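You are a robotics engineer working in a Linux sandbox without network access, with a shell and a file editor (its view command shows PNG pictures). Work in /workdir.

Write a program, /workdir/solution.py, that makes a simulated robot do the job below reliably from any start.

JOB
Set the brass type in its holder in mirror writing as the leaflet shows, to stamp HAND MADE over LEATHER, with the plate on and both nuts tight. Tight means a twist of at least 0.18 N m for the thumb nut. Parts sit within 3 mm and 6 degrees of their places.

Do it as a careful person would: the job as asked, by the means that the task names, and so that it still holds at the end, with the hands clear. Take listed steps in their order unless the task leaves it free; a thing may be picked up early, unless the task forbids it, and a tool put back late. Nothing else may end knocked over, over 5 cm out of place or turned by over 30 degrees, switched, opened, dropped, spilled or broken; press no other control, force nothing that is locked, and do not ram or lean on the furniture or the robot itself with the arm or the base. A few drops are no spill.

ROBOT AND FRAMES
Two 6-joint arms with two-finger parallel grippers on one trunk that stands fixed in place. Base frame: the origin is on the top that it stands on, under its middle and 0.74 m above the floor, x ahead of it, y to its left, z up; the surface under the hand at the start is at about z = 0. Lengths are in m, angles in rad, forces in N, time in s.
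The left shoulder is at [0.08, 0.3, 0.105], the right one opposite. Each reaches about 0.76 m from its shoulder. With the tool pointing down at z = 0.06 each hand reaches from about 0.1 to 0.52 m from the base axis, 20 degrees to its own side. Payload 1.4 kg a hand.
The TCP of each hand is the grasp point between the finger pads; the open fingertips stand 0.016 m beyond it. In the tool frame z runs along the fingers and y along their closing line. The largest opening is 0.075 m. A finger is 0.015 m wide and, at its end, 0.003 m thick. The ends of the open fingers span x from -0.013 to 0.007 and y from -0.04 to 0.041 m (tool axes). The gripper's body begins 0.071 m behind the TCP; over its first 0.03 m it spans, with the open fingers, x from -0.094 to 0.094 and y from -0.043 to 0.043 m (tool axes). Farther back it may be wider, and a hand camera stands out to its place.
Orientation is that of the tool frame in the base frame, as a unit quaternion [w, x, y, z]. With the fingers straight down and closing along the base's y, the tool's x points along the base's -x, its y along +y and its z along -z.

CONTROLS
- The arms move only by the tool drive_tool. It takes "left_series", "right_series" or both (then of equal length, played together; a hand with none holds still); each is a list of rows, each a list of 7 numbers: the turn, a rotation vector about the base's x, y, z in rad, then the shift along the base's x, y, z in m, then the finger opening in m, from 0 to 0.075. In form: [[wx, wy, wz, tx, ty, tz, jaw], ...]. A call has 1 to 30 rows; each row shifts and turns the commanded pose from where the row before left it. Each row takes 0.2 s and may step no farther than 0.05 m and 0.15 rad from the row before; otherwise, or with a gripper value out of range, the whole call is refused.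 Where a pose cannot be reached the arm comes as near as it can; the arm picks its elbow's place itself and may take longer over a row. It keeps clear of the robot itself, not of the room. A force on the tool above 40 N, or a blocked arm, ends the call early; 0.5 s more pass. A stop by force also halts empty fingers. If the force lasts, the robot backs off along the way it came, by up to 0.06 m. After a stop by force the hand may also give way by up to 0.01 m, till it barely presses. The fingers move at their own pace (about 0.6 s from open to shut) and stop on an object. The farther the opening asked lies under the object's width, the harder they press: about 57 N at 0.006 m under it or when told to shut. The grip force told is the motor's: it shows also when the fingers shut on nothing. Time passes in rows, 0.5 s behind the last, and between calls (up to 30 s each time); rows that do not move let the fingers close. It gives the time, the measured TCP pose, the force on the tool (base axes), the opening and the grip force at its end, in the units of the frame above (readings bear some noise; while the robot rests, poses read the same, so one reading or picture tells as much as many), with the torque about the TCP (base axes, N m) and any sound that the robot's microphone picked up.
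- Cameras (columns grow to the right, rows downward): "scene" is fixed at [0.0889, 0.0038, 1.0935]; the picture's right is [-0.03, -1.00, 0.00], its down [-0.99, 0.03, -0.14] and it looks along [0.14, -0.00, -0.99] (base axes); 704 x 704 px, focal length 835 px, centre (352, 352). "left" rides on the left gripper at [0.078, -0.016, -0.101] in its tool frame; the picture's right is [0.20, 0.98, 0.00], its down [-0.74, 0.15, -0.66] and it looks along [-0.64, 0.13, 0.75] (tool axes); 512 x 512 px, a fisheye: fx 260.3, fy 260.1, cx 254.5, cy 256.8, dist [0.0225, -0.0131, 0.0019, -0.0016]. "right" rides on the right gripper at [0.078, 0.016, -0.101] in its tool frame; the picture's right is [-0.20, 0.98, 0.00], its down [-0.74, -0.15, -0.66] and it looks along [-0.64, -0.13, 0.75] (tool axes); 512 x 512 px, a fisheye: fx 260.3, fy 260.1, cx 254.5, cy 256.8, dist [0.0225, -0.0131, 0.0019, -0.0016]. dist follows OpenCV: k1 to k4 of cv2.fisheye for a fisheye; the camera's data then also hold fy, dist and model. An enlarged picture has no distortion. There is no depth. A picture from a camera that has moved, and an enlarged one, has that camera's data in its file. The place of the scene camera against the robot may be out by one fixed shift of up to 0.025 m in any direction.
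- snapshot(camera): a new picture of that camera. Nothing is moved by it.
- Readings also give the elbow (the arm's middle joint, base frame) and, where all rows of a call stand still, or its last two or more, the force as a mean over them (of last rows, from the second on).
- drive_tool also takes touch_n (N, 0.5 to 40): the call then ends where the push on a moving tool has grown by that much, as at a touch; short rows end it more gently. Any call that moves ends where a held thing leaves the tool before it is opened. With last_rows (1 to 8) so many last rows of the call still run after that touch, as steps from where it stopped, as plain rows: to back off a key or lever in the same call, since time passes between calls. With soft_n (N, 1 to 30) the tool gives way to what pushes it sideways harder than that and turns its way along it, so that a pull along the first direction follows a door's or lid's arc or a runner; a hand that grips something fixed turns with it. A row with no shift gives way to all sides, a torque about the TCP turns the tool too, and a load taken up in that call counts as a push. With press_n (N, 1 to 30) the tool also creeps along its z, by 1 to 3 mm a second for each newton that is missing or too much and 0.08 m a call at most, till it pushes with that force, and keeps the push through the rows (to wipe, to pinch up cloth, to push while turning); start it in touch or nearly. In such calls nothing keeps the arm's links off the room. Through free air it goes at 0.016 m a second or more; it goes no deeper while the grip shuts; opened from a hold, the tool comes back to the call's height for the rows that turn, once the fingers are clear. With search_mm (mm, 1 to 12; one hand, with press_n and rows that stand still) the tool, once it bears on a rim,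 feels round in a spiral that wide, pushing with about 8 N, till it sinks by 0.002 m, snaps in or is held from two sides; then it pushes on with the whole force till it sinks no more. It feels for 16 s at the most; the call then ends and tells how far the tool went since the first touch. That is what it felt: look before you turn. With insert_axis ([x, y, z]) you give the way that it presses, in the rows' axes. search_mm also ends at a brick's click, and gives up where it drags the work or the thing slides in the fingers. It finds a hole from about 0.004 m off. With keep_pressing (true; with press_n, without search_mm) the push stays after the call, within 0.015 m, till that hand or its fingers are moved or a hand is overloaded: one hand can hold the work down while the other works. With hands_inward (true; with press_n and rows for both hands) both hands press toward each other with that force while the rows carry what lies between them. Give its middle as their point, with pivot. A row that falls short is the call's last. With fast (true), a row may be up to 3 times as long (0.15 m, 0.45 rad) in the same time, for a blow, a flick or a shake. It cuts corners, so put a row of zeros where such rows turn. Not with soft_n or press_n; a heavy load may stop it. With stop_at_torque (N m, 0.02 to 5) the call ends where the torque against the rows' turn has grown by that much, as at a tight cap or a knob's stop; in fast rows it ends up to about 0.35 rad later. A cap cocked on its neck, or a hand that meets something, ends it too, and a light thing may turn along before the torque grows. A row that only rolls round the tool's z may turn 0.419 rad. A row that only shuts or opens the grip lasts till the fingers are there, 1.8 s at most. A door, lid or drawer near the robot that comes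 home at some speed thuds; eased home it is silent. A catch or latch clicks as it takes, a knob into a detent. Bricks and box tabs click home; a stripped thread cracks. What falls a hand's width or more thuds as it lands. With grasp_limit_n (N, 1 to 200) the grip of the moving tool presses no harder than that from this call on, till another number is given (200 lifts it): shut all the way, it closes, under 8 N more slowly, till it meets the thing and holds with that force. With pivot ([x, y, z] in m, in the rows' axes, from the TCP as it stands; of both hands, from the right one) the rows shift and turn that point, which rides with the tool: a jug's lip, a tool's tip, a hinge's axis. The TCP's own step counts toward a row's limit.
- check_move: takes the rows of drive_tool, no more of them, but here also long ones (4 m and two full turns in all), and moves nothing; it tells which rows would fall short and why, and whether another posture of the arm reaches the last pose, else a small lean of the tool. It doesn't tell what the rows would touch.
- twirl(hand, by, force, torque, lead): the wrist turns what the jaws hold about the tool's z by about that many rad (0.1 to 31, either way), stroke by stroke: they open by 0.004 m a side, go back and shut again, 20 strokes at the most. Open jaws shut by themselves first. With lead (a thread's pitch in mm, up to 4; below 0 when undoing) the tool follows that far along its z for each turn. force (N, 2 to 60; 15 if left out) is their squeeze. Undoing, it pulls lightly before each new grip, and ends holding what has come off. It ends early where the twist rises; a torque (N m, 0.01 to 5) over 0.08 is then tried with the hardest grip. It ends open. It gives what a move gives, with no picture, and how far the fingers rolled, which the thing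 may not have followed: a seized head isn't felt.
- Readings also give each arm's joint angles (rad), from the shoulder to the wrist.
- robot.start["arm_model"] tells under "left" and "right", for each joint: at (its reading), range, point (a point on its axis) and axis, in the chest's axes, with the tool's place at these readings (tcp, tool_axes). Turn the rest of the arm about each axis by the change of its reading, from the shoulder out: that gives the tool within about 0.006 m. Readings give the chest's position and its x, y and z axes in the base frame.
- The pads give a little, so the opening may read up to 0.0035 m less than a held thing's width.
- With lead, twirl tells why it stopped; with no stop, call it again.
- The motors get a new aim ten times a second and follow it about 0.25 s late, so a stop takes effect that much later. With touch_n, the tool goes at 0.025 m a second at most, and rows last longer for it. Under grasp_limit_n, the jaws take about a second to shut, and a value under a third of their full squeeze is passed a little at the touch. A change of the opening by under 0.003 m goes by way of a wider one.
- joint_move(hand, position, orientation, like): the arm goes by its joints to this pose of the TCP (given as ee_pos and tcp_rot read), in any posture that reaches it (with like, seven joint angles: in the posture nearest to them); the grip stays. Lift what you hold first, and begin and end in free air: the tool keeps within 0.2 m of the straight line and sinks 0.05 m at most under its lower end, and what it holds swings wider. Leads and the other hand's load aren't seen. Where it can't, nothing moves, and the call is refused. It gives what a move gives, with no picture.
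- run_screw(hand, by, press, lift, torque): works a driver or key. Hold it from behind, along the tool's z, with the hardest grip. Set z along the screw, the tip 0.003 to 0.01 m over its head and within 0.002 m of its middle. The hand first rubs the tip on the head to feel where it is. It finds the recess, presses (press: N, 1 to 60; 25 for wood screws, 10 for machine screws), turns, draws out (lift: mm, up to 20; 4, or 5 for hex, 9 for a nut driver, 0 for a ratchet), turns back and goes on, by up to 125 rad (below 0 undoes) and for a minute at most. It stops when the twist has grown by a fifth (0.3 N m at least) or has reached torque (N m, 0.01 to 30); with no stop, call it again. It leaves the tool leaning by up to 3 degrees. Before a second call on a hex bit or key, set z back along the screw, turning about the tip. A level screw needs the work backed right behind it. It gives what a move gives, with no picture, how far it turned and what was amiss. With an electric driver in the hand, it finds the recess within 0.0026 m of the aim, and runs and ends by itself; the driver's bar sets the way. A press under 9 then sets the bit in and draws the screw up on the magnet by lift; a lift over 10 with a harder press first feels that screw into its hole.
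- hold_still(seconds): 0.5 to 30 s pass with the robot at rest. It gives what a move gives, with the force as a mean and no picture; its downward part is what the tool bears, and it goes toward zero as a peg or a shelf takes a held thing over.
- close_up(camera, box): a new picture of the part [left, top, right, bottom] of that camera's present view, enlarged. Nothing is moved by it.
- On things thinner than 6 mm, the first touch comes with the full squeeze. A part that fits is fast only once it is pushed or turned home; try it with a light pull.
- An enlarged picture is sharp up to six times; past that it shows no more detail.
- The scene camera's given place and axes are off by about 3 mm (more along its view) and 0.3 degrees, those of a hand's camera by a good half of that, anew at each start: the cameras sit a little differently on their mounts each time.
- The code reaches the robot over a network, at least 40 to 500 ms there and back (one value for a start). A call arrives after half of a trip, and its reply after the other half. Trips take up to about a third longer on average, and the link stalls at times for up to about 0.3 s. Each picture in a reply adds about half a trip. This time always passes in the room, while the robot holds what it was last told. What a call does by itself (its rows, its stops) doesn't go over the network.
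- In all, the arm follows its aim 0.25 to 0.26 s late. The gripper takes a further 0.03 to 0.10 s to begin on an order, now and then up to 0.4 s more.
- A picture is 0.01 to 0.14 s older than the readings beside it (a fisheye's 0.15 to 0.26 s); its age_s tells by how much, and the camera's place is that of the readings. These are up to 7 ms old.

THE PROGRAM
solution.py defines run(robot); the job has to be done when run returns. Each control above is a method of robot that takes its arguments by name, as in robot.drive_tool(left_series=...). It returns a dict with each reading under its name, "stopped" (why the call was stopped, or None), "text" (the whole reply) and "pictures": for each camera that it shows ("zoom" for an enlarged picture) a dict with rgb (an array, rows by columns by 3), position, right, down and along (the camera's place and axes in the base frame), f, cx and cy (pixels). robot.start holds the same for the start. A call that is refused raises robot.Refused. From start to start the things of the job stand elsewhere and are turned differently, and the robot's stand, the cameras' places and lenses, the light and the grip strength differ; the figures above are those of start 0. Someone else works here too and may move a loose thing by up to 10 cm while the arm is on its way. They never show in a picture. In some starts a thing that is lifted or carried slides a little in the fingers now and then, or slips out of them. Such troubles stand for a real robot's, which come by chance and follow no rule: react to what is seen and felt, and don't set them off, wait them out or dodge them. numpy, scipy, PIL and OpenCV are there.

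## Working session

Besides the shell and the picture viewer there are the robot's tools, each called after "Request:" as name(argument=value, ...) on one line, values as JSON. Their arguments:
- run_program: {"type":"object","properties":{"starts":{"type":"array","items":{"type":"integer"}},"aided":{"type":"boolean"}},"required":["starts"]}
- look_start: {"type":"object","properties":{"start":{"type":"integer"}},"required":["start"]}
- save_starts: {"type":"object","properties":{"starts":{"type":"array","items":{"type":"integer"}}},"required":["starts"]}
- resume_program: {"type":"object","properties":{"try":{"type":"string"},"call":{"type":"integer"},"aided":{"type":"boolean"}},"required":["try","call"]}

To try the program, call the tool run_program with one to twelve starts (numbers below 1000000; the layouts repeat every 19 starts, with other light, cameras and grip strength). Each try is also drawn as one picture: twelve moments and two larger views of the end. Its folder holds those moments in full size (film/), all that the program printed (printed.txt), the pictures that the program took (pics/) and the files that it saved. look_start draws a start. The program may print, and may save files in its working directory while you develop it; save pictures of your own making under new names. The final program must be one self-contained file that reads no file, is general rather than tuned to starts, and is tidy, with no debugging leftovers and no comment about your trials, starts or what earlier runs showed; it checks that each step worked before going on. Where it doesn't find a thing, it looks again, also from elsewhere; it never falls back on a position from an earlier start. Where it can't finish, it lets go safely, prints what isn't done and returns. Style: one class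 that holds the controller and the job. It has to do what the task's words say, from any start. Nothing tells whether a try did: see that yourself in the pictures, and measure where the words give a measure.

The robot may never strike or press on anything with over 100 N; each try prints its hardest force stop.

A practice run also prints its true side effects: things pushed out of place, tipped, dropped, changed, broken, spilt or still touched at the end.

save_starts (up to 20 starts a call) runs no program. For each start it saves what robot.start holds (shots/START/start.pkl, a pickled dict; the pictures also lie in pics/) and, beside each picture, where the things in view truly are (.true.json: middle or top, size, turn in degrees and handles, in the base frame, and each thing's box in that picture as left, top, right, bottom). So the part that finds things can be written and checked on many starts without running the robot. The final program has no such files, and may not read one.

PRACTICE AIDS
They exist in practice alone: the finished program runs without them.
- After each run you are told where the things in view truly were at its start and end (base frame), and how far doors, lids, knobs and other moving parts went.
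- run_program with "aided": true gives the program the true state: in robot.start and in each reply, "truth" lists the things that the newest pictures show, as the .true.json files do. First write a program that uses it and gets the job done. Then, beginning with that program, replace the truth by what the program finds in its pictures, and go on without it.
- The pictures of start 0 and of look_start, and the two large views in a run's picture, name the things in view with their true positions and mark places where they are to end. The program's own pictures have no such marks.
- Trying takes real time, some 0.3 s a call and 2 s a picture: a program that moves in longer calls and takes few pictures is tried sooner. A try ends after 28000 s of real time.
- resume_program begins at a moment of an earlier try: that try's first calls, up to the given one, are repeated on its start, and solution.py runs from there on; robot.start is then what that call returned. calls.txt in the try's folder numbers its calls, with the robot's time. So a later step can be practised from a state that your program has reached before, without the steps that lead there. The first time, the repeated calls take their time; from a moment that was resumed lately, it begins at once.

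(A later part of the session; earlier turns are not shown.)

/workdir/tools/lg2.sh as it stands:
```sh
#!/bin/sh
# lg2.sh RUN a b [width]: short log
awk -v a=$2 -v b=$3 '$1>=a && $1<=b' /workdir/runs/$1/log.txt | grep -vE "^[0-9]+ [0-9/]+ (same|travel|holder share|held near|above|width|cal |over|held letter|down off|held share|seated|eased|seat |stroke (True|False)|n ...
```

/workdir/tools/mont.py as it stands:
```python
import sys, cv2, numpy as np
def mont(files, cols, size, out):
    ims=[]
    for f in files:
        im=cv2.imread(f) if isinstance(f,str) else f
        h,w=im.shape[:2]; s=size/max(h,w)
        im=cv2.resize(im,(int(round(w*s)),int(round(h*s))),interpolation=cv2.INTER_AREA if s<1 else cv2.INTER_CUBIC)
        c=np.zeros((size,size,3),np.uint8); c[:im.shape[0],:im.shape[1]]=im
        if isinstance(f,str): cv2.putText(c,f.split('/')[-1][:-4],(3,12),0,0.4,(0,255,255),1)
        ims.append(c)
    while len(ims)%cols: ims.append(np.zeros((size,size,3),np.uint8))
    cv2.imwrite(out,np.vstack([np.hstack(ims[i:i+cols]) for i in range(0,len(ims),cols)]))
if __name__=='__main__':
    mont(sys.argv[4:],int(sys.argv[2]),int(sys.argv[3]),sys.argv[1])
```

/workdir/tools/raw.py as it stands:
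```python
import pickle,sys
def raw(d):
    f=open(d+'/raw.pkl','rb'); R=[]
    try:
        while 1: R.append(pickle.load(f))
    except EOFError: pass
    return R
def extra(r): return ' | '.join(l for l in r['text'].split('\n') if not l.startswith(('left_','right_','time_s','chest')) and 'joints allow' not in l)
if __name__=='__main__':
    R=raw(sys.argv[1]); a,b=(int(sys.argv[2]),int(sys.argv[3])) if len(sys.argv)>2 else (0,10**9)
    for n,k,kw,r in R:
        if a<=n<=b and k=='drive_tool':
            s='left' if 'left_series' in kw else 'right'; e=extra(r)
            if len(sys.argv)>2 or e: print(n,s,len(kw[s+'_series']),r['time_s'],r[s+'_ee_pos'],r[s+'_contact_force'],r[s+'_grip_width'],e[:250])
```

View /tmp/m1.png

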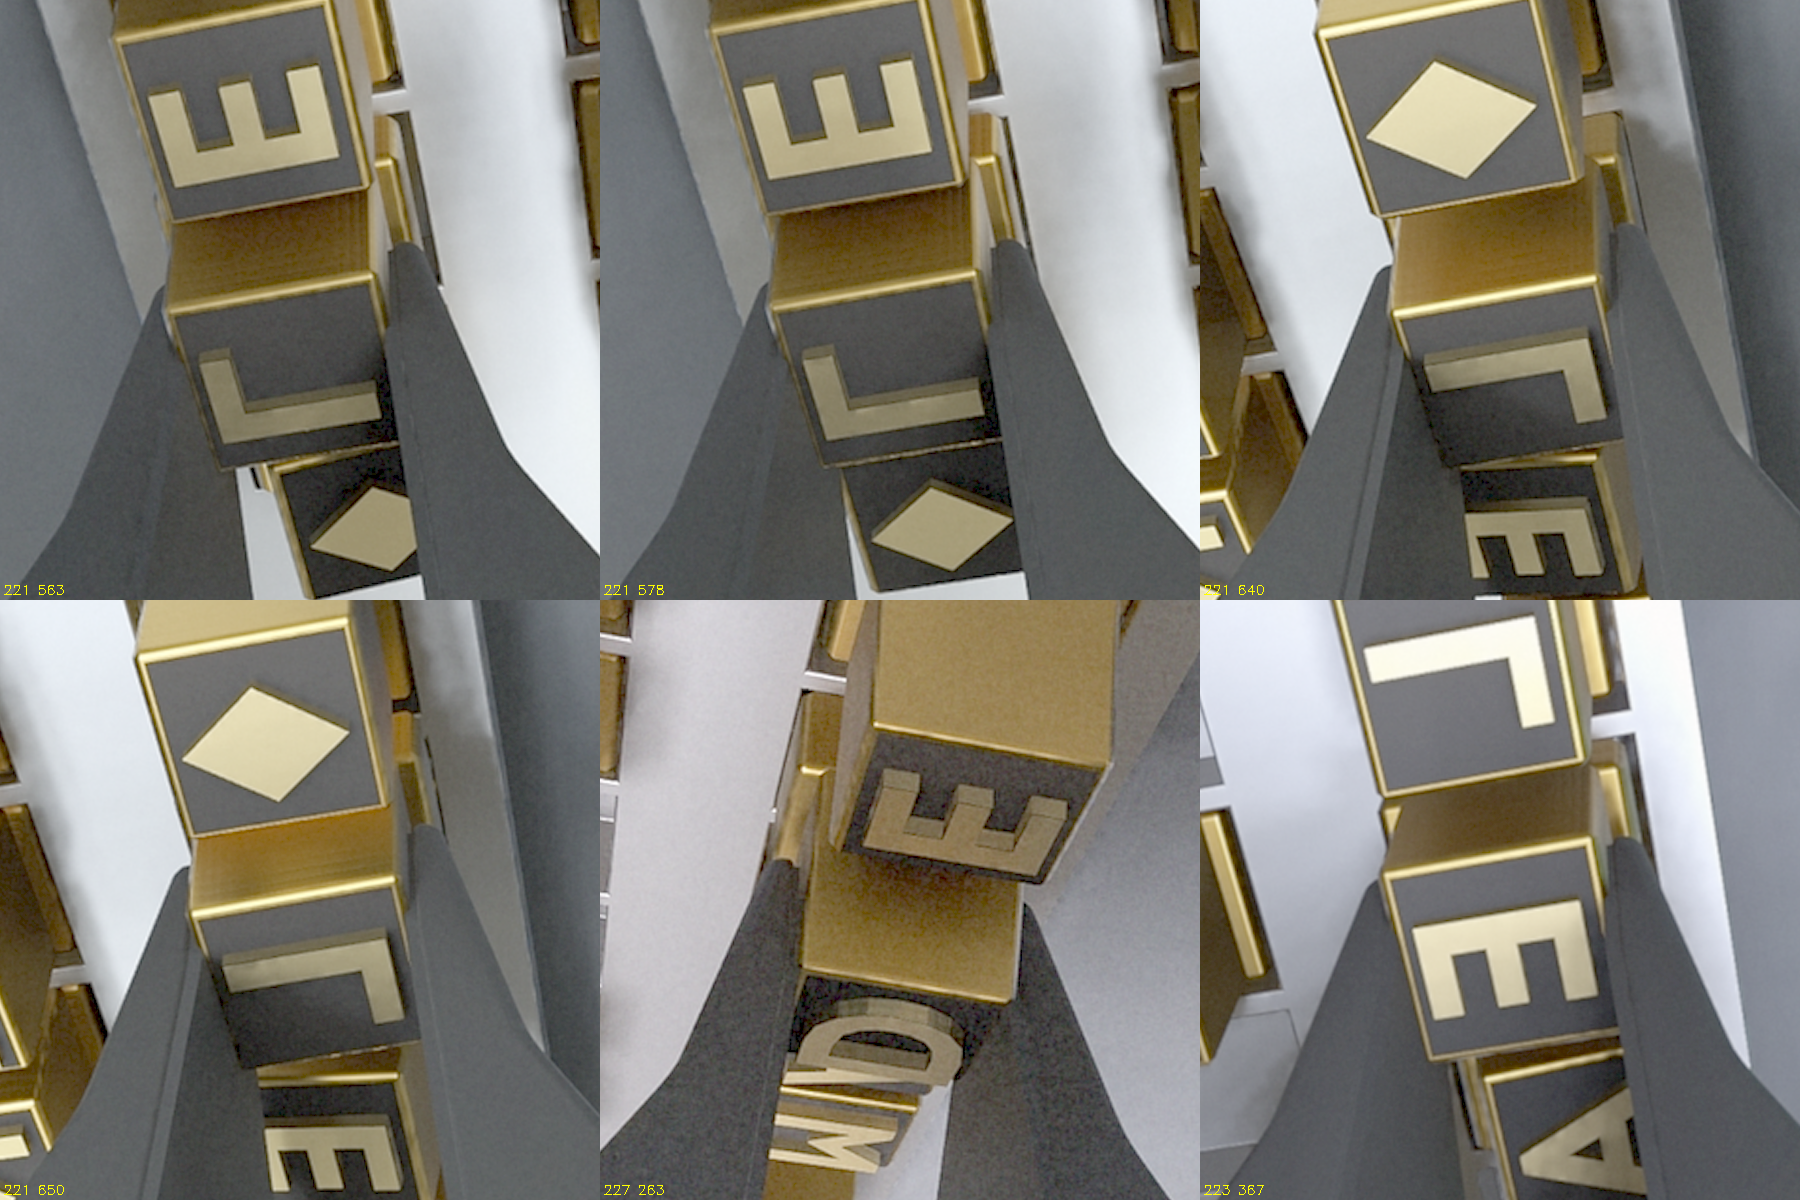

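```bash
cd /workdir && python3 tools/raw.py runs/034_start223 203 222 | cut -c1-260; python3 tools/mont.py /tmp/m1.png 4 440 runs/034_start223/s0206_blocked.jpg runs/034_start223/s0216_blocked.jpg runs/034_start223/s0221_blocked.jpg runs/034_start223/s0236_blocked.jpg runs/034_start227/s0248_blocked.jpg runs/034_start227/s0253_blocked.jpg runs/034_start227/s0268_blocked.jpg runs/034_start227/s0278_blocked.jpg; sh tools/lg2.sh 034_start223 196 300 130 | head -20
```

```text
204 right 6 384.3 [0.1834, -0.1628, 0.0617] [-1.4, -0.3, -0.5] 0.0148 
205 right 18 388.5 [0.1824, -0.1614, 0.0536] [-1.5, -2.2, 6.6] 0.0148 
207 right 6 390.4 [0.1818, -0.1627, 0.0819] [-0.3, -0.4, -1.5] 0.0148 
209 right 6 392.6 [0.1828, -0.1618, 0.0643] [-0.2, -1.0, 1.0] 0.0148 
210 right 18 396.8 [0.1839, -0.1621, 0.0567] [-0.6, -1.5, 8.4] 0.0148 
212 right 6 398.7 [0.1829, -0.1635, 0.0821] [-1.0, 0.4, -0.8] 0.0148 
214 right 6 400.9 [0.1835, -0.1602, 0.0635] [-1.2, 0.0, -0.4] 0.0148 
215 right 18 405.1 [0.1803, -0.161, 0.0577] [-4.1, -3.0, 12.4] 0.0148 
217 right 6 407.0 [0.181, -0.1614, 0.0814] [0.2, 0.2, -0.8] 0.0148 
219 right 6 409.2 [0.1846, -0.1624, 0.0633] [-0.5, 0.0, -0.4] 0.0148 
220 right 18 413.4 [0.181, -0.1624, 0.0564] [-1.1, -0.8, 13.3] 0.0148 
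222 right 6 415.4 [0.1824, -0.1634, 0.0803] [1.0, -0.2, -0.5] 0.0148 
237 73 TROUBLE a piece does not go into its pocket
257 95 survey []
261 95 askew piece []
261 95 sweep [ 0.213 -0.045 0.034] []
264 96 askew piece []
264 96 sweep [ 0.215 -0.102 0.034] []
267 97 askew piece []
267 97 sweep [ 0.215 -0.159 0.033] []
270 98 take E left moves 1 cost 1.73 [0.214 0.112 0.024] tool pitch -0 side -0 head -107
274 98 relocate E E score 1.10 [ 0.7 2.1 -0.5 0.6 2.4 -0.7] 
297 109 take * left moves 0 cost 0.66 [0.101 0.139 0.013] tool pitch -0 side 0 head -170
300 110 relocate * * score 1.10 [-5.5 -0.6 2.3 -0.1 1.3 0.1] 
```

View /tmp/m1.png

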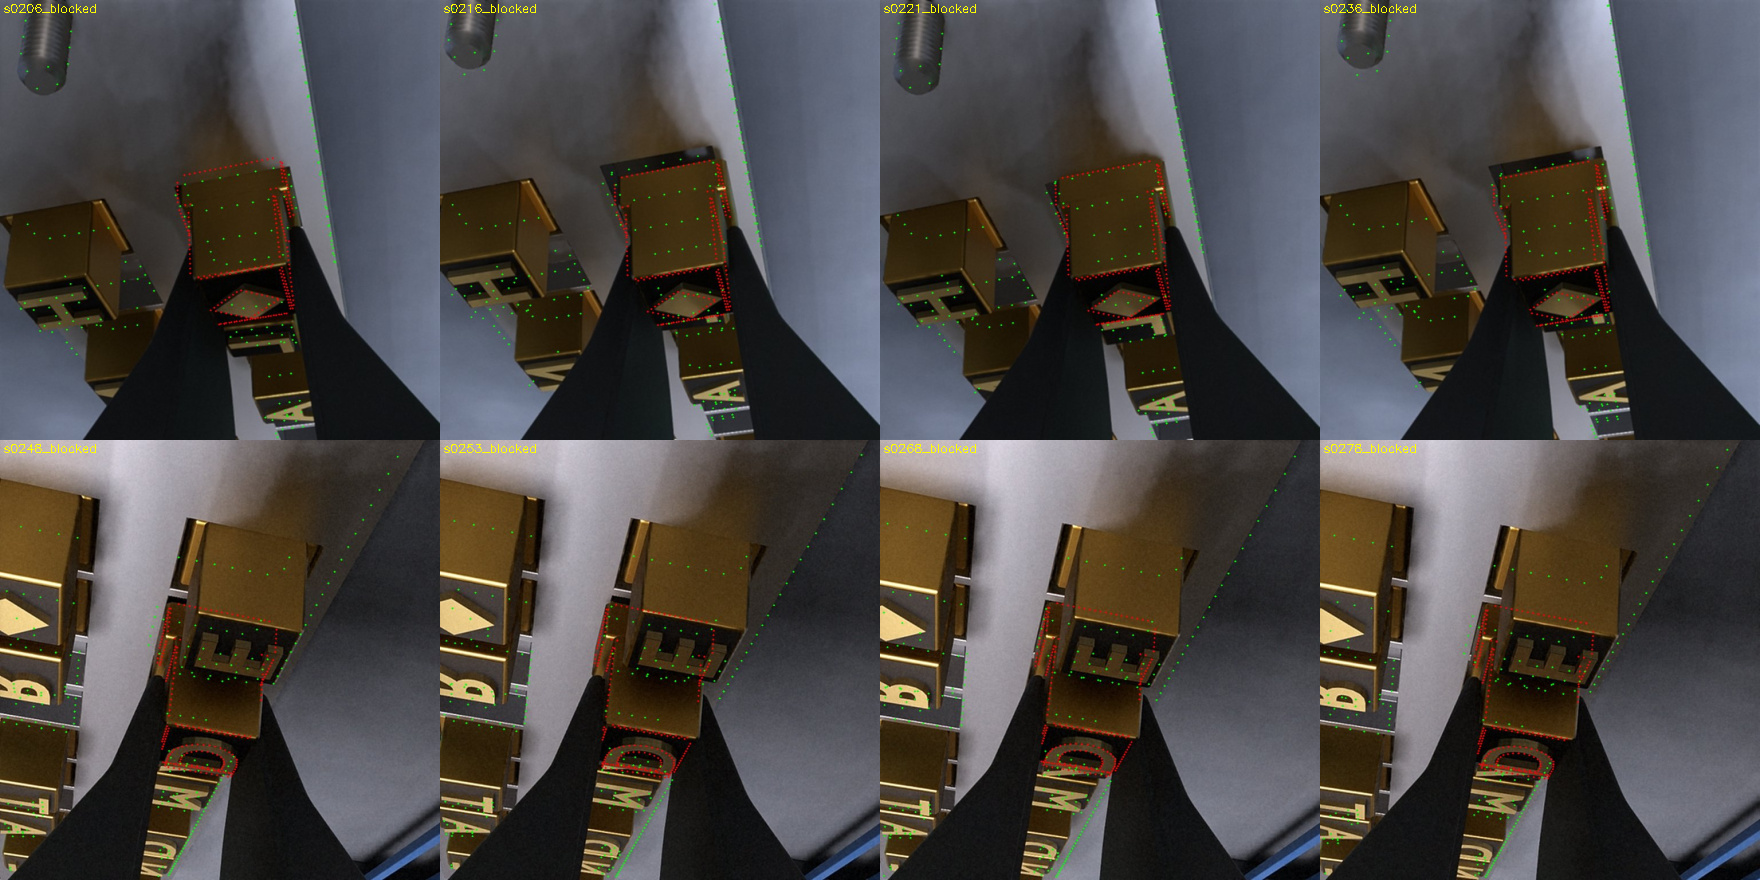

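```bash
cd /workdir && sed -n '/^def brassiness/,/^def find_near/p' src/e_find.py | head -10; grep -n "^def " src/e_find.py | tr '\n' ' '; sed -n '/^def worth_of/,/^def find_near/p' src/e_find.py; sed -n 240,276p src/h_look.py
```

```text
def brassiness(view, image):
    """How much each colour is like brass (0 to 1); where the view allows for glare, pale colours count too."""
    red, green, blue = np.moveaxis(image, -1, 0)
    yellow = (red - blue) / (red + green + blue + 40) * (green > 0.6 * red)
    if view.glare:
        return np.maximum((yellow - 0.02) / 0.05, (np.minimum(red, green) - 200) / 25).clip(0, 1)
    return ((yellow - 0.07) / 0.07).clip(0, 1)


def colours(view, points):
10:def resting(corners, R, xy, floor): 15:def headings(R, span, step): 19:def levelled(T): 24:def beyond(T, half, points): 29:def glyph_images(cell=0.0004, half=0.0068): 41:def read_letter(view, T): 53:def legible(guesses): 59:def brassiness(view, image): 68:def colours(view, points): 72:def brass_spots(view, z, masks, faces=()): 86:def brass_match(view, T): 95:def end_doubt(view, T): 107:def fit_piece(view, T, prior, width): 121:def knurling(view, T): 133:def fit_nut(view, T, prior, width): 145:def floor_under(slab, points): 149:def unsupported(kind, T, slab, floor): 156:def part_at(view, kind, spot, slab, reach, prior): 173:def tumble_templates(kind): 192:def tumble_search(view, kind, middle, reach): 208:def part_askew(view, kind, eye, spot, reach): 229:def worth_of(view, kind, fit): 234:def alike(kind, A, B): 240:def same_way_up(before, T): 246:def nut_spots(view, z): 257:def part_for(kind, fit, askew=False): 262:def shows(view, places): 268:def near_any(T, places): 272:def outlines_of(parts, grow): 276:def rival_of(view, kind, fit, slab): 282:def small_parts(views, slab): 303:def stray_parts(view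, kind): 317:def tint_of(view, points, mix): 323:def find_slab(views): 332:def find_leaflet(views, slab): 338:def bedded(view, slab, T): 350:def find_long_part(view, tiles, shape, slab, span, rest=shift(z=0.027)): 364:def still_there(views, shape, T): 369:def find_near(view, shape, T, metres, degrees, tries): 378:def on_bars(T, slab): 383:def find_plate(view, tiles, slab, doubted, least): 401:def fit_plate(view, T, prior, width): def worth_of(view, kind, fit):
    """How much of the picture a part's fit explains, and how well."""
    return evidence(view, PIECES[fit.letter] if kind is PIECE_KIND else kind.shape, fit.pose) * max(0.0, fit.score)


def alike(kind, A, B):
    """Whether a piece or a nut looks much the same in the two poses."""
    same = np.diag(A[:3, :3].T @ B[:3, :3])
    return apart(A, B) < 0.015 and (min(abs(same[0]), same[2]) if kind is PIECE_KIND else abs(same[2])) > 0.94


def same_way_up(before, T):
    """A nut's pose T, with the same face as its top as in the pose before; one on edge falls on the face that leads."""
    top = before[:3, 2] - UP * (before[:3, 2] @ (T - before)[:3, 3]) / NUT_RADIUS * (abs(before[2, 2]) < 0.3)
    return T @ OVERTURN if top @ T[:3, 2] < -0.4 else T


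def nut_spots(view, z):
    """The places at the height z in the view's part of the table that show a nut's outline, as (score, place)."""
    found, bare, size = [], changed(view, blockers=[]), view.high - view.low
    counts = np.ceil(size / 0.09).astype(int)
    for middle in at_height((np.argwhere(np.ones(counts)) + 0.5) / counts * size + view.low, z):
        for turns in NUT_KIND.turns:
            poses = [pose(R, middle) for R in turns]
            found += search(bare, NUT, poses, 0.05, max(0.0007, pixel_size(view, middle)), 2, 70, alone=0.011)
    return [(score, T[:3, 3]) for score, T in found if score > 0.1 and in_sight(view, T[None, :3, 3] + 0.005 * UP)[0]]


def part_for(kind, fit, askew=False):
    """A loose part; it is askew if it does not rest in one of its usual ways."""
    return Record(kind=kind, pose=fit.pose, letter=fit.letter, askew=askew, seen_close=False)


def shows(view, places):
    """At which places of its part of the table the view would show a small part."""
    inside = ((places[:, :2] > view.low) & (places[:, :2] < view.high)).all(1)
    return inside & np.all([in_sight(view, places + d) for d in box_corners(*[(-0.01, 0.01)] * 2, (0.004,))], axis=0)


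def near_any(T, places):
    return any(np.linalg.norm((T[:3, 3] - place)[:2]) < 0.008 for place in places)


def outlines_of(parts, grow):
    return [s for part in parts for s in placed(part.pose, part.kind.shape.solids, grow)]


def rival_of(view, kind, fit, slab):
    """The other kind of small part, and its fit in the same place."""
    other = NUT_KIND if kind is PIECE_KIND else PIECE_KIND
    return other, part_at(view, other, fit.pose[:3, 3], slab, 0.01, AT_REST)


def small_parts(views, slab):
    """The pieces and nuts that the views show at rest on the slab or the mat."""
    parts = []

    def add(view, kind, spot, reach):
        if not covered(view, outlines_of(parts, 0.003), spot[None])[0]:
            fit = part_at(view, kind, spot, slab, reach, AT_REST)
            if fit.score > kind.least_score and not fit.letter:
                kind, fit = max((kind, fit), rival_of(view, kind, fit, slab), key=lambda found: found[1].score)
            if fit.score > kind.least_score + 0.1 and all(apart(fit.pose, p.pose) > 0.015 for p in parts):
                parts.append(part_for(kind, fit))

    for view in views:
        for spot in brass_spots(view, 0.02, view.blockers):
            add(view, PIECE_KIND, spot, 0.014)
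    spots = [(score, spot, view) for view in views for score, spot in nut_spots(view, 0.012)]
    for score, spot, view in sorted(spots, key=lambda s: -s[0])[:40]:
        add(view, NUT_KIND, spot, 0.005)
    return parts


def stray_parts(view, kind):
    """The part of this kind, if any, that the view shows best askew or on top of something, other than its decoys."""
    if kind is PIECE_KIND:
        spots = brass_spots(changed(view, glare=False), 0.0, view.decoys, view.faces)
    else:
        spots = [spot for _, spot in sorted(nut_spots(view, 0.022) + nut_spots(view, 0.042), key=lambda s: -s[0])
                 if not covered(view, view.decoys, spot)]
    fits = [part_askew(view, kind, view.pose[:3, 3], spot, 0.011) for spot in spots[:4]]
    note("askew", kind.name, [(spot.round(3).tolist(), "%.2f %.0f" % (fit.score, fit.worth)) for spot, fit in zip(spots, fits)])
    fits = [fit for fit in fits if fit.score > kind.least_score + 0.05 and distance(view.decoys, fit.pose[:3, 3]) > 0.001]
    return [changed(part_for(kind, fit, askew=True), seen_from=view.pose[:3, 3])
            for fit in sorted(fits, key=lambda fit: fit.worth)[-1:]]


def tint_of(view, points, mix):
    """The usual share of a mix of red, green and blue in the colours at these points."""
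    shades = colours(view, points)
    return float(np.median(shades @ mix / (shades.sum(1) + 40)))


def find_slab(views):
    """The slab, as high or low as it seems to the camera; unlike the mat it is not green."""
    poses = [pose(rz(np.radians(a)), (0.33, 0, SLAB_TOP + dz)) for dz in (0, -0.015, 0.015) for a in range(-110, -69)]
    fits = [refine(views, SLAB, T, spread(0.015, (0.1, 0.1, 2)), 0.006)
            for view in views for _, T in search(view, SLAB, poses, 0.28, 0.004, 12)]
    top = box_corners(np.linspace(-0.33, 0.33, 23), np.linspace(-0.11, 0.11, 9), (0,))
    return best_of(fit for fit in fits if tint_of(views[0], apply(fit.pose, top), (-1, 2, -1)) < 0.06)


def find_leaflet(views, slab):
    poses = [slab @ pose(rz(np.radians(a)), (0, 0.18, -SLAB_TOP)) for a in range(-15, 16)]
    return best_of(refine(views, LEAFLET, T, spread((0.02, 0.02, 0.001), (0.5, 0.2, 2)), 0.005)
                   for view in views for _, T in search(view, LEAFLET, poses, 0.08, 0.004, 6))


def bedded(view, slab, T):
    """The holder that shows at T, as it comes to rest on the slab, the mat or both."""
    bottom = box_corners(np.linspace(-0.14, 0.14, 57), np.linspace(-0.033, 0.033, 9), (0,))
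    for _ in range(2):
        T = levelled(T)
        points = apply(T, bottom)
        plane = linprog([0, 0, 1], -at_height((points - T[:3, 3])[:, :2], 1), -floor_under(slab, points),
                        bounds=(None, None)).x
        T = pose(swing(UP, unit(np.r_[-plane[:2], 1])) @ T[:3, :3], along_ray(view, T[:3, 3], plane[2] + HOLDER_THICKNESS))
    return T


def find_long_part(view, tiles, shape, slab, span, rest=shift(z=0.027)):
    """The fits of the holder or the plate that lie about as high and as tilted as the pose rest."""
    fits = []
    poses = [pose(R, (*slab[:2, 3], rest[2, 3])) for R in headings(rest[:3, :3], 180, 1.5)]
    for _, T in search(changed(view, blockers=[]), shape, poses, 0.36, 0.003, 8, masks=view.blockers):
        coarse = refine([view], shape, T, spread((0.01, 0.01, 0.008), (3, 4, 2)), 0.004)
        near = [tile for tile in tiles if in_view(tile, pixels(tile, apply(coarse.pose, shape.points))).mean() > 0.15]
        for R in headings(np.eye(3), span, 180) if near and coarse.share > 0.3 else ():
            B = coarse.pose @ pose(R)
            fits.append(refine(near, shape, B, spread((0.01, 0.01, 0.005), (3, 4, 2)), 0.0015))
            fits[-1].views = near
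    return [fit for fit in fits if fit.count > 0.2 * len(shape.points)]


def still_there(views, shape, T):
    fit = refine(views, shape, T, spread(0.003, 0.7), 0.002)
    return fit.share > 0.75 and fit.count > 0.2 * len(shape.points) and apart(fit.pose, T) < 0.005


def find_near(view, shape, T, metres, degrees, tries):
            arm.calibrated = True

    def chances(self, views, cells, covered_cells):
        """How likely a missing part is at each cell: most where one was lost, and where these views show nothing."""
        free = (distance(self.stands() + placed(self.leaflet, LEAFLET.solids), cells) > 0.005) & (cells[:, 0] > 0.0)
        unseen = np.where(np.any([shows(view, cells) for view in views], axis=0) | covered_cells, 0.01, 1.0)
        usual = np.exp(-np.maximum(beyond(self.slab, SLAB_HALF, cells) - 0.05, 0) / 0.03)
        likely = usual * unseen if self.likely is None else np.maximum(self.likely, 0.01 * usual * np.sqrt(unseen))
        while self.lost:
            away = np.linalg.norm((cells - self.lost.pop())[:, :2], axis=1)
            likely += 5 * np.exp(-away / 0.04) + unseen * np.exp(-away / 0.12)
        return likely * free

    def sweep(self, views):
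        """Looks with the hands' cameras, at the likeliest places first, till nothing is missing."""
        cells = apply(self.slab, box_corners(np.arange(-0.5, 0.51, 0.025), np.arange(-0.3, 0.23, 0.025), (0,)))
        cells[:, 2] = floor_under(self.slab, cells) + 0.008
        under = distance(self.solids(), cells) < 0.003
        cells[under, 2] = 0.04
        self.likely = self.chances(views, cells, under)
        near = np.linalg.norm(cells[:, None, :2] - cells[:, :2], axis=2)
        for _ in range(24):
            self.likely *= bool(self.missing())
            worth = (near < 0.06) @ self.likely
            if not self.missing() or worth.max() < 1.5 and self.wanted():
                break
            current = next((arm.side for arm in self.arms if not arm.parked), 0)
            k = np.argmax(worth * np.where(cells[:, 1] * current < -0.08, 0.4, 1))
            self.likely *= np.interp(near[k], (0.03, 0.06, 0.08), (0.1, 0.4, 1))
            if view := self.look_round(cells[k], 0.09):
                self.refit_holder(view, cells[k])
                self.add_parts(view, small_parts([self.among(view, cells[k], 0.1)], self.slab))
                for kind in self.missing():
                    self.add_strays(view, kind)
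                self.likely[shows(self.among(view, cells[k], 0.1), cells)] *= 0.03

    def go_and_face(self, point, slant):
```

```bash
cd /workdir && python3 tools/mont.py /tmp/m1.png 4 440 runs/034_start227/s0302_sweep.jpg runs/034_start227/s0304_sweep.jpg runs/034_start227/s0308_sweep.jpg runs/034_start227/s0310_rel.jpg runs/034_start227/s0332_sweep.jpg runs/034_start227/s0359_sweep.jpg runs/034_start227/s0366_rel.jpg runs/034_start227/s0394_sweep.jpg; grep -h "askew piece\|askew nut" runs/034_start2[01]*/log.txt runs/034_start22[1-5]/log.txt | grep -vc "\[\]"; for s in 209 210 212 216 222 224 225; do echo == $s; grep -E "sweep.*\[\(|ASKEW" runs/034_start$s/log.txt | sed -E 's#^([0-9]+) ([0-9]+)/([0-9]+)/([0-9]+)#\1#; s/ +/ /g'| cut -c1-130; done
```

```text
21
== 209
== 210
193 relocate * 0 score -1.00 ASKEW
299 sweep [0.395 0.42 0.008] [('piece', False, [0.39, 0.431, 0.009])]
558 relocate None 0 score -1.00 ASKEW
== 212
57 sweep [ 0.12 -0.499 0.008] [('E', False, [0.118, -0.47, 0.013])]
581 sweep [ 0.217 -0.208 0.032] [('piece', True, [0.211, -0.17, 0.043])]
583 relocate None None score 0.88 [ -11.4 3.8 8.5 -23.6 26.8 -109. ] ASKEW
590 relocate None None score 0.67 [ 0.4 9.3 -4.3 113.7 25.8 16.5] ASKEW
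592 relocate None A score 1.04 [ -0.1 -0.7 -3.7 -69.8 -77.2 -64.9] ASKEW
603 sweep [ 0.216 -0.092 0.033] [('*', True, [0.2, -0.09, 0.048])]
607 sweep [ 0.216 -0.15 0.033] [('piece', True, [0.224, -0.171, 0.044])]
618 relocate None 0 score -1.00 ASKEW
== 216
63 sweep [0.194 0.327 0.008] [('*', False, [0.212, 0.344, 0.013]), ('*', False, [0.227, 0.296, 0.013])]
== 222
95 relocate D 0 score -1.00 ASKEW
854 sweep [0.243 0.057 0.04 ] [('nut', True, [0.237, 0.046, 0.01])]
857 relocate None None score 0.77 [ 2.6 0.6 1. -2. -1.2 -3.2] ASKEW
920 sweep [0.243 0.057 0.04 ] [('nut', False, [0.233, 0.059, 0.005])]
924 relocate None None score 0.79 [ 1.4 1.5 5.5 -6.7 -41.4 1.5] ASKEW
928 relocate None None score 0.80 [-1. 0.1 2.9 0.2 -0.5 4.5] ASKEW
== 224
630 relocate None None score 0.99 [0.5 0.7 5.8 5.6 1.5 0.1] ASKEW
633 relocate None None score 0.99 [-0.2 -0.9 1.3 0.5 0.5 -0.3] ASKEW
784 relocate None None score 0.98 [ 1. 0.2 3.1 73.9 117.6 -45.1] ASKEW
786 relocate None None score 0.80 [ -0.5 2.8 -2.3 172.1 -42.2 16.2] ASKEW
== 225
119 relocate H 0 score -1.00 ASKEW
```

View /tmp/m1.png

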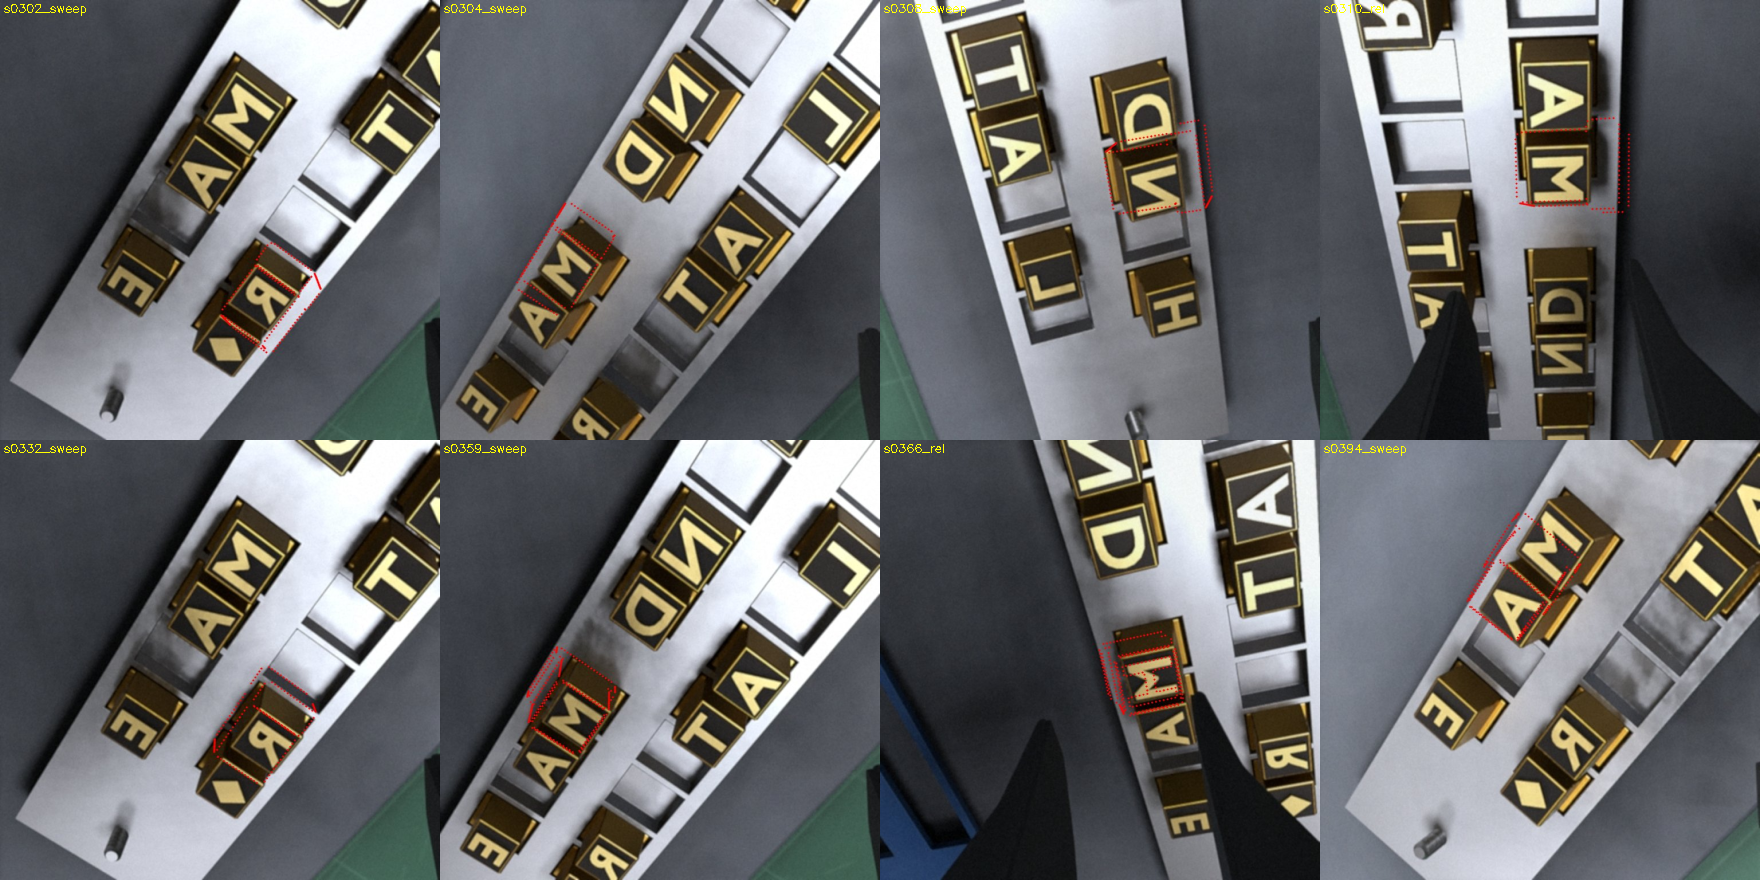

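```bash
cd /workdir && sed -n 29,228p src/e_find.py
```

```text
def glyph_images(cell=0.0004, half=0.0068):
    n, images = round(2 * half / cell), {}
    for letter, outlines in OUTLINES.items():
        image = np.zeros((8 * n, 8 * n), np.float32)
        cv2.fillPoly(image, [np.round((o + half) / cell * 8).astype(np.int32) for o in outlines], 1.0)
        images[letter] = cv2.GaussianBlur(cv2.resize(image, (n, n), interpolation=cv2.INTER_AREA), (0, 0), 0.8)
    return images


GLYPH_IMAGES = glyph_images()


def read_letter(view, T):
    """The letters that a piece's face may bear, as (likeness, letter, pose), the likeliest first."""
    found = []
    for quarter in range(4):
        turned = T @ pose(rz(quarter * np.pi / 2))
        face, _ = flatten(view, turned @ shift(z=PIECE_FACE), (-0.0078, -0.0078), (0.0079, 0.0079), 0.0004)
        bright, yellow = face[..., 0] + face[..., 1], np.sqrt(np.maximum(face[..., 0] - face[..., 2], 0) + 4)
        found += [(max(float(cv2.matchTemplate(shade, glyph, cv2.TM_CCOEFF_NORMED).max()) for shade in (bright, yellow)),
                   letter, turned) for letter, glyph in GLYPH_IMAGES.items()]
    return sorted(found, key=lambda f: -f[0])


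def legible(guesses):
    """Whether the first of these guesses is a good match, and clearly better than any other letter."""
    likeness, letter, _ = guesses[0]
    return likeness > max(0.76, next(other for other, rival, _ in guesses if rival != letter) + 0.035)


def brassiness(view, image):
    """How much each colour is like brass (0 to 1); where the view allows for glare, pale colours count too."""
    red, green, blue = np.moveaxis(image, -1, 0)
    yellow = (red - blue) / (red + green + blue + 40) * (green > 0.6 * red)
    if view.glare:
        return np.maximum((yellow - 0.02) / 0.05, (np.minimum(red, green) - 200) / 25).clip(0, 1)
    return ((yellow - 0.07) / 0.07).clip(0, 1)


def colours(view, points):
    return sample(view.smooth, pixels(view, points)[None])[0]


def brass_spots(view, z, masks, faces=()):
    """The middles, at the height z, of the piece-sized patches of brass in the view's part of the table.

    Brass on the masks does not count, but for more of it on the faces than a letter accounts for.
    """
    cell = 0.002
    brass, shown = flatten(changed(view, smooth=brassiness(view, view.smooth)), shift(z=z), view.low, view.high, cell)
    masked, on_face = (hidden(solids, grid_on(shift(z=z), view.low, view.high, cell), view.pose[:3, 3]) for solids in (masks, faces))
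    brass = shown * np.where(masked, (2 * brass - 1) * on_face, brass)
    near, around = cv2.GaussianBlur(brass, (0, 0), 3), cv2.blur(brass, (41, 41))
    j, i = np.nonzero((near == cv2.dilate(near, np.ones((7, 7)))) & (near > 0.2) & (around < 0.45))
    return at_height(np.c_[i, j] * cell + view.low, z)[np.argsort(-near[j, i])]


def brass_match(view, T):
    """How much of a piece's outline is filled with brass, and how much of the strip round it."""
    inside = apply(T, box_corners(*[np.linspace(-h, h, 5) for h in (0.0065, 0.0065, 0.0105)]))
    around = apply(T, box_corners(*[np.linspace(-h, h, 7) for h in (0.0105, 0.0115, 0.015)]))
    around = around[~covered(view, placed(T, PIECES[None].solids, 0.001) + view.decoys, around)]
    shown = [points[in_sight(view, points)] for points in (inside, around)]
    return [float(brassiness(view, colours(view, points)).mean()) if len(points) else 0.0 for points in shown]


def end_doubt(view, T):
    """How much the colour of the end that shows tells against a piece's pose: its foot is all brass, its face not."""
    facing = unit(apply(inv(T), view.pose[:3, 3]))[2]
    points = apply(T, box_corners(*[np.linspace(-0.006, 0.006, 7)] * 2, (PIECE_FACE if facing > 0 else PIECE_BOTTOM,)))
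    shade = colours(view, points[shown]) if (shown := in_sight(view, points)).sum() > 20 and abs(facing) > 0.2 else None
    if shade is None:
        return 0.0
    dim, bright = np.percentile(shade[:, 0] - shade[:, 2], (15, 85))
    mottled = np.interp((bright - dim) / (abs(bright) + 8), (0.3, 0.6), (0, 1))
    return 0.25 * (1 - mottled if facing > 0 else mottled) + np.interp(facing, (0.5, 0.7), (0, 0.07))


def fit_piece(view, T, prior, width):
    """Fits a piece near the pose T, with its letter if that can be read; its score tells how well."""
    fit = changed(refine([view], PIECES[None], T, upright_spread(T, *prior), width), letter=None)
    faced = fit.pose[:3, 2] @ unit(view.pose[:3, 3] - T[:3, 3]) > 0.35 and fit.share > 0.4
    if faced and legible(guesses := read_letter(view, fit.pose)):
        likeness, letter, _ = guesses[0]
        fit = changed(best_of(refine([view], PIECES[letter], B, upright_spread(B, *prior), width / 2)
                              for other, same, B in guesses[:4] if same == letter and other > likeness - 0.05), letter=letter)
    inside, outside = brass_match(view, fit.pose)
    fit.score = fit.share * min(1, inside / 0.3) * min(1, fit.count / 80) + 0.3 * (inside - 1) - 0.6 * outside \
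        + (0.2 if fit.letter else -end_doubt(view, fit.pose))
    return fit


def knurling(view, T):
    """How clearly a nut that is seen edge-on shows stripes across its rim, as an addition to its score."""
    facing = unit(apply(inv(T), view.pose[:3, 3]))
    if abs(facing[2]) > 0.37:
        return 0.0
    a = math.atan2(facing[1], facing[0]) + np.linspace(-0.9, 0.9, 48)
    rim = [at_height(NUT_RADIUS * np.c_[np.cos(a), np.sin(a)], z) for z in np.linspace(-0.003, 0.003, 5)]
    shade = np.sqrt(sample(view.smooth, pixels(view, apply(T, rim))).mean(2) + 10)
    stripes = np.median(abs(np.median(shade - cv2.blur(shade, (7, 1)), axis=0)))
    return float(np.interp(stripes, (0.03, 0.1, 0.3), (-0.4, 0, 0.15)))


def fit_nut(view, T, prior, width):
    """Fits a nut near the pose T; its score tells how well, and how free of colour its upper half is."""
    fit = refine([view], NUT, T, upright_spread(T, *prior), width)
    upper = apply(fit.pose, at_height(ring(0.008), 0)) + 0.003 * UP
    colour = np.median(colours(view, upper), axis=0)
    tint = float(np.ptp(colour) / (colour.sum() + 40))
    faces = refine([view], NUT_FACES, fit.pose, spread(0.0003, 0.5), 0)        # glare drowns the outer rim
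    share = max(fit.share, 0.5 * (fit.share + faces.share) if faces.count > 75 else 0)
    fit.letter, fit.score = None, share * min(1, fit.count / 80) - 4 * max(0, tint - 0.09) + knurling(view, fit.pose)
    return fit


def floor_under(slab, points):
    return np.where(beyond(slab, SLAB_HALF, points) < 0, SLAB_TOP, 0.0)


def unsupported(kind, T, slab, floor):
    """How far a part on this floor would reach into the slab, or have its middle beyond the slab's edge."""
    if floor:
        return beyond(slab, SLAB_HALF, T[:3, 3])
    return -beyond(slab, SLAB_HALF, apply(T, kind.corners)).min()


def part_at(view, kind, spot, slab, reach, prior):
    """The piece or nut at rest on the slab or the mat that shows near this spot."""
    cell = max(min(pixel_size(view, spot), 0.0007), 0.0004, reach / 40)
    best = Record(score=-1.0)
    for turns in kind.turns:
        for floor in (0.0, SLAB_TOP):
            poses = [resting(kind.corners, R, along_ray(view, spot, floor - (kind.corners @ R[2]).min()), floor) for R in turns]
            if unsupported(kind, poses[0], slab, floor) < reach + 0.005:
                for _, T in search(view, kind.shape, poses, reach, cell, 2, 80):
                    fit = kind.fit(view, T, prior, 2 * cell)
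                    fit.score -= np.interp(unsupported(kind, fit.pose, slab, floor), (0.002, 0.008), (0, 0.3))
                    best = max(best, fit, key=lambda fit: fit.score)
        if best.score > 0.85 and best.letter:
            break
    return best


def tumble_templates(kind):
    """For each of the kind's tumbles a row, with cells of a millimetre: its edges by direction, its sides and its face."""
    size = np.full(2, 2 * TEMPLATE_HALF + 1)
    above = Record(pose=pose(np.diag([1, -1, -1]), 0.17 * UP), dist=None, focal=(170, -170), centre=TEMPLATE_HALF,
                   size=size + 9, blockers=[])
    rows = []
    for T in map(pose, kind.tumbles):
        points, along, _ = seen_edges(above, NUT_KNURLED if kind is NUT_KIND else kind.shape, T)
        uv, ahead = (pixels(above, apply(T, p)) for p in (points, points + 1e-4 * along))
        layers = np.zeros((10, *size), np.float32)
        np.add.at(layers, (way_of(ahead - uv), *np.round(uv).astype(int).T[::-1]), 1 / crowding(uv, 0.8))
        face = at_height(rectangle((0.0075, 0.0075)), PIECE_SHOULDER) * (T[2, 2] > 0.1)
        for layer, corners in zip(layers[8:], (kind.corners, face)):
            cv2.fillConvexPoly(layer, cv2.convexHull(np.int32(8 * pixels(above, apply(T, corners)))), 1.0, shift=3)
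        layers[8] -= layers[9]
        rows.append(sparse.csr_matrix(layers.ravel()))
    return sparse.vstack(rows)


def tumble_search(view, kind, middle, reach):
    """The poses round the middle, turned any way, that match the picture's edges and its brass best, as (score, pose)."""
    kind.templates = tumble_templates(kind) if kind.templates is None else kind.templates
    n, plane = round(reach / MM), pose(swing(UP, unit(view.pose[:3, 3] - middle)), middle)
    grid = (plane, np.full(2, -TEMPLATE_HALF - n) * MM, np.full(2, TEMPLATE_HALF + n + 0.5) * MM, MM)
    image, shown = flatten(view, *grid, view.blockers)
    brass, odd = brassiness(view, image), ~covered(view, view.decoys, grid_on(*grid))
    colour = np.array([np.minimum(2 * brass - 1, 0.2 + odd), 0.6 * brass * odd]) * 0.06 * (kind is PIECE_KIND)
    layers = np.float32(np.r_[edge_maps(image, shown) * (0.6 + 0.4 * odd) - 0.12, colour] * shown)
    windows = np.lib.stride_tricks.sliding_window_view(layers, (2 * n + 1, 2 * n + 1), (1, 2))
    scores = kind.templates @ windows.reshape(-1, (2 * n + 1) ** 2)
    j, i = np.divmod(scores.argmax(1), 2 * n + 1)
    return [(scores[k].max(), plane @ pose(kind.tumbles[k], ((i[k] - n) * MM, (j[k] - n) * MM, 0)))
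            for k in np.argsort(-scores.max(1))[:60]]


def part_askew(view, kind, eye, spot, reach):
    """The piece or nut, turned any way, that shows near the ray from the eye through the spot."""
    view, ground = changed(view, glare=False), placed(np.eye(4), view.ground, 0.004)

    def footing(T):
        """One if a part with this pose would rest on something, and less if it would hang in the air or be inside."""
        below = hidden(ground, T[:3, 3] - 0.012 * UP, T[:3, 3])
        return 1.0 if below and distance(view.ground, T[:3, 3]) > 0.0015 else 0.65

    middles = [m for m in (eye + np.outer((HEIGHTS - eye[2]) / (spot[2] - eye[2]), spot - eye)) if in_view(view, pixels(view, m))]
    found = [(score * footing(T), T) for middle in middles for score, T in tumble_search(view, kind, middle, reach)]
    starts, best = [], Record(score=-1.0, worth=0.0)
    for _, T in sorted(found, key=lambda f: -f[0]):
        if len(starts) < 24 and not any(alike(kind, T, B) for B in starts):
            starts.append(T)
            fit = kind.fit(view, T, ASKEW, 0.0018)
            fit.worth = worth_of(view, kind, fit) * footing(fit.pose)
            best = fit if fit.worth > max(best.worth, 25) else best
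    return best
```

```bash
cd /workdir && sh tools/lg2.sh 034_start222 700 940 150 | grep -v "^[0-9]* [0-9]* holder \[" | head -70; python3 tools/mont.py /tmp/m1.png 4 440 $(ls runs/034_start222/s0{8[2-9],9}*_{rel,sweep}.jpg 2>/dev/null | tail -12)
```

```text
719 338 firm True [0.13 0.18 0.14 0.01 0.13 0.19 0.2 0.2 0.22 0.29 0.23 0.3 0.31 0.38 0.45 0.47]
727 367 take nut right moves 2 cost 5.85 [ 0.223 -0.373 0.013] tool pitch -13 side -0 head -179
730 370 tipped 0.99 82 rest 0.97 79
730 370 relocate None None score 0.97 [ 0.3 1.9 -1.4 0.8 -0.2 0.1] 
735 373 stage 0 [0.298 0.05 0.022] tip 29 pitch 47 side 0 head -60
744 373 relocate None None score 0.81 [ 0.6 0.2 -0.2 -1.1 -0.4 151.2] 
748 374 take nut left moves 1 cost 1.97 [0.298 0.049 0.017] tool pitch 0 side -1 head 91
752 374 relocate None None score 0.76 [-0.1 1.6 0. 1.1 -0.6 -1.5] 
764 377 pushed [-0.21 0.44 0.6 0.26 0.17 -0.23]
766 378 strokes [(9, 'left', 7, 'pitch -0 '), (4, 'left', 6, 'pitch 14 '), (2, 'right', 4, 'pitch -14'), (2, 'right', 4, 'pitch -14')]
773 378 pulled 23.9
774 393 stage 2 [0.318 0.04 0.017] tip 0 pitch 0 side -0 head -123
782 394 relocate None None score 0.76 [ -1.4 0.3 -0.6 -174. -45.7 -1.1] 
782 402 take nut left moves 3 cost 5.54 [0.317 0.039 0.017] tool pitch -29 side 1 head -119
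784 402 relocate None None score 0.79 [ -1.3 1.1 0.4 179.1 14.2 -0.7] 
788 412 stage 1 [0.318 0.04 0.025] tip 15 pitch 47 side -0 head 120
796 412 relocate None None score 0.78 [ 1.3 0.3 -0.9 -0.1 -0.2 -0. ] 
798 415 take nut right moves 2 cost 4.17 [0.319 0.041 0.025] tool pitch 37 side 0 head -60
802 415 relocate None None score 0.75 [-1.5 -0.9 -1.2 0.6 2. -0.2] 
806 419 stage 0 [0.318 0.04 0.02 ] tip 16 pitch -33 side -0 head 120
814 419 relocate None None score 0.75 [ 0.5 -0.6 -1.3 -0.3 -0.4 148.2] 
818 420 take nut left moves 1 cost 1.99 [0.318 0.04 0.017] tool pitch 0 side -0 head -152
822 420 relocate None None score 0.77 [-2.6 0.4 0.6 -0. 0.3 2.9] 
829 421 slip left joints allow a turn about the tool's z of: [4.014, -0.524] | stopped in row 10 (left hand): the held thing left the tool; the comman
830 421 TROUBLE a part slipped out of the fingers
844 438 survey ['nut']
848 440 sweep [0.146 0.159 0.008] []
848 445 askew nut [([0.131, 0.086, 0.022], '-1.00 0'), ([0.134, 0.093, 0.042], '-1.00 0'), ([0.056, 0.197, 0.042], '-1.00 0')]
848 445 sweep [0.146 0.159 0.008] []
851 448 sweep [0.118 0.059 0.04 ] []
851 457 askew nut [([0.194, 0.026, 0.042], '-1.00 0'), ([0.196, 0.027, 0.042], '-1.00 0'), ([0.073, 0.067, 0.022], '-1.00 0'), ([0.044, -0.008, 0.042]
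851 457 sweep [0.118 0.059 0.04 ] []
854 459 sweep [0.243 0.057 0.04 ] []
854 464 askew nut [([0.243, 0.031, 0.042], '0.91 74'), ([0.243, 0.036, 0.022], '0.92 72')]
854 464 sweep [0.243 0.057 0.04 ] [('nut', True, [0.237, 0.046, 0.01])]
854 465 take nut right moves 0 cost 2.61 [0.237 0.046 0.01 ] tool pitch 14 side -0 head -148
857 469 tipped 0.77 55 rest 0.60 11
857 469 relocate None None score 0.77 [ 2.6 0.6 1. -2. -1.2 -3.2] ASKEW
860 471 TROUBLE the grip missed a nut
875 512 survey []
875 514 take nut left moves 0 cost 2.75 [0.238 0.046 0.012] tool pitch 0 side -0 head -165
879 517 tipped -1.00 0 rest 0.32 -2
879 517 relocate None None score 0.32 [ -5.7 -6.7 12.6 -79.3 -121.8 -74.8] 
879 517 TROUBLE a nut is not where it was
894 556 survey []
894 557 take nut right moves 1 cost 3.72 [0.231 0.067 0.005] tool pitch 0 side 0 head -180
897 557 relocate None None score 0.74 [0.6 1. 0.1 0.3 1.2 1.8] 
900 558 slip right [0.232 0.068 0.064]
901 558 TROUBLE a part slipped out of the fingers
916 579 survey ['nut']
920 582 sweep [0.243 0.057 0.04 ] [('nut', False, [0.233, 0.059, 0.005])]
921 588 take nut left moves 1 cost 4.85 [0.233 0.059 0.005] tool pitch 0 side -0 head 176
924 590 tipped 0.79 85 rest 0.46 12
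924 590 relocate None None score 0.79 [ 1.4 1.5 5.5 -6.7 -41.4 1.5] ASKEW
925 592 take nut left moves 0 cost 2.25 [0.234 0.061 0.011] tool pitch -24 side 0 head -177
928 594 tipped 0.80 76 rest 0.42 3
928 594 relocate None None score 0.80 [-1. 0.1 2.9 0.2 -0.5 4.5] ASKEW
932 595 TROUBLE the fingers did not get round a nut
```

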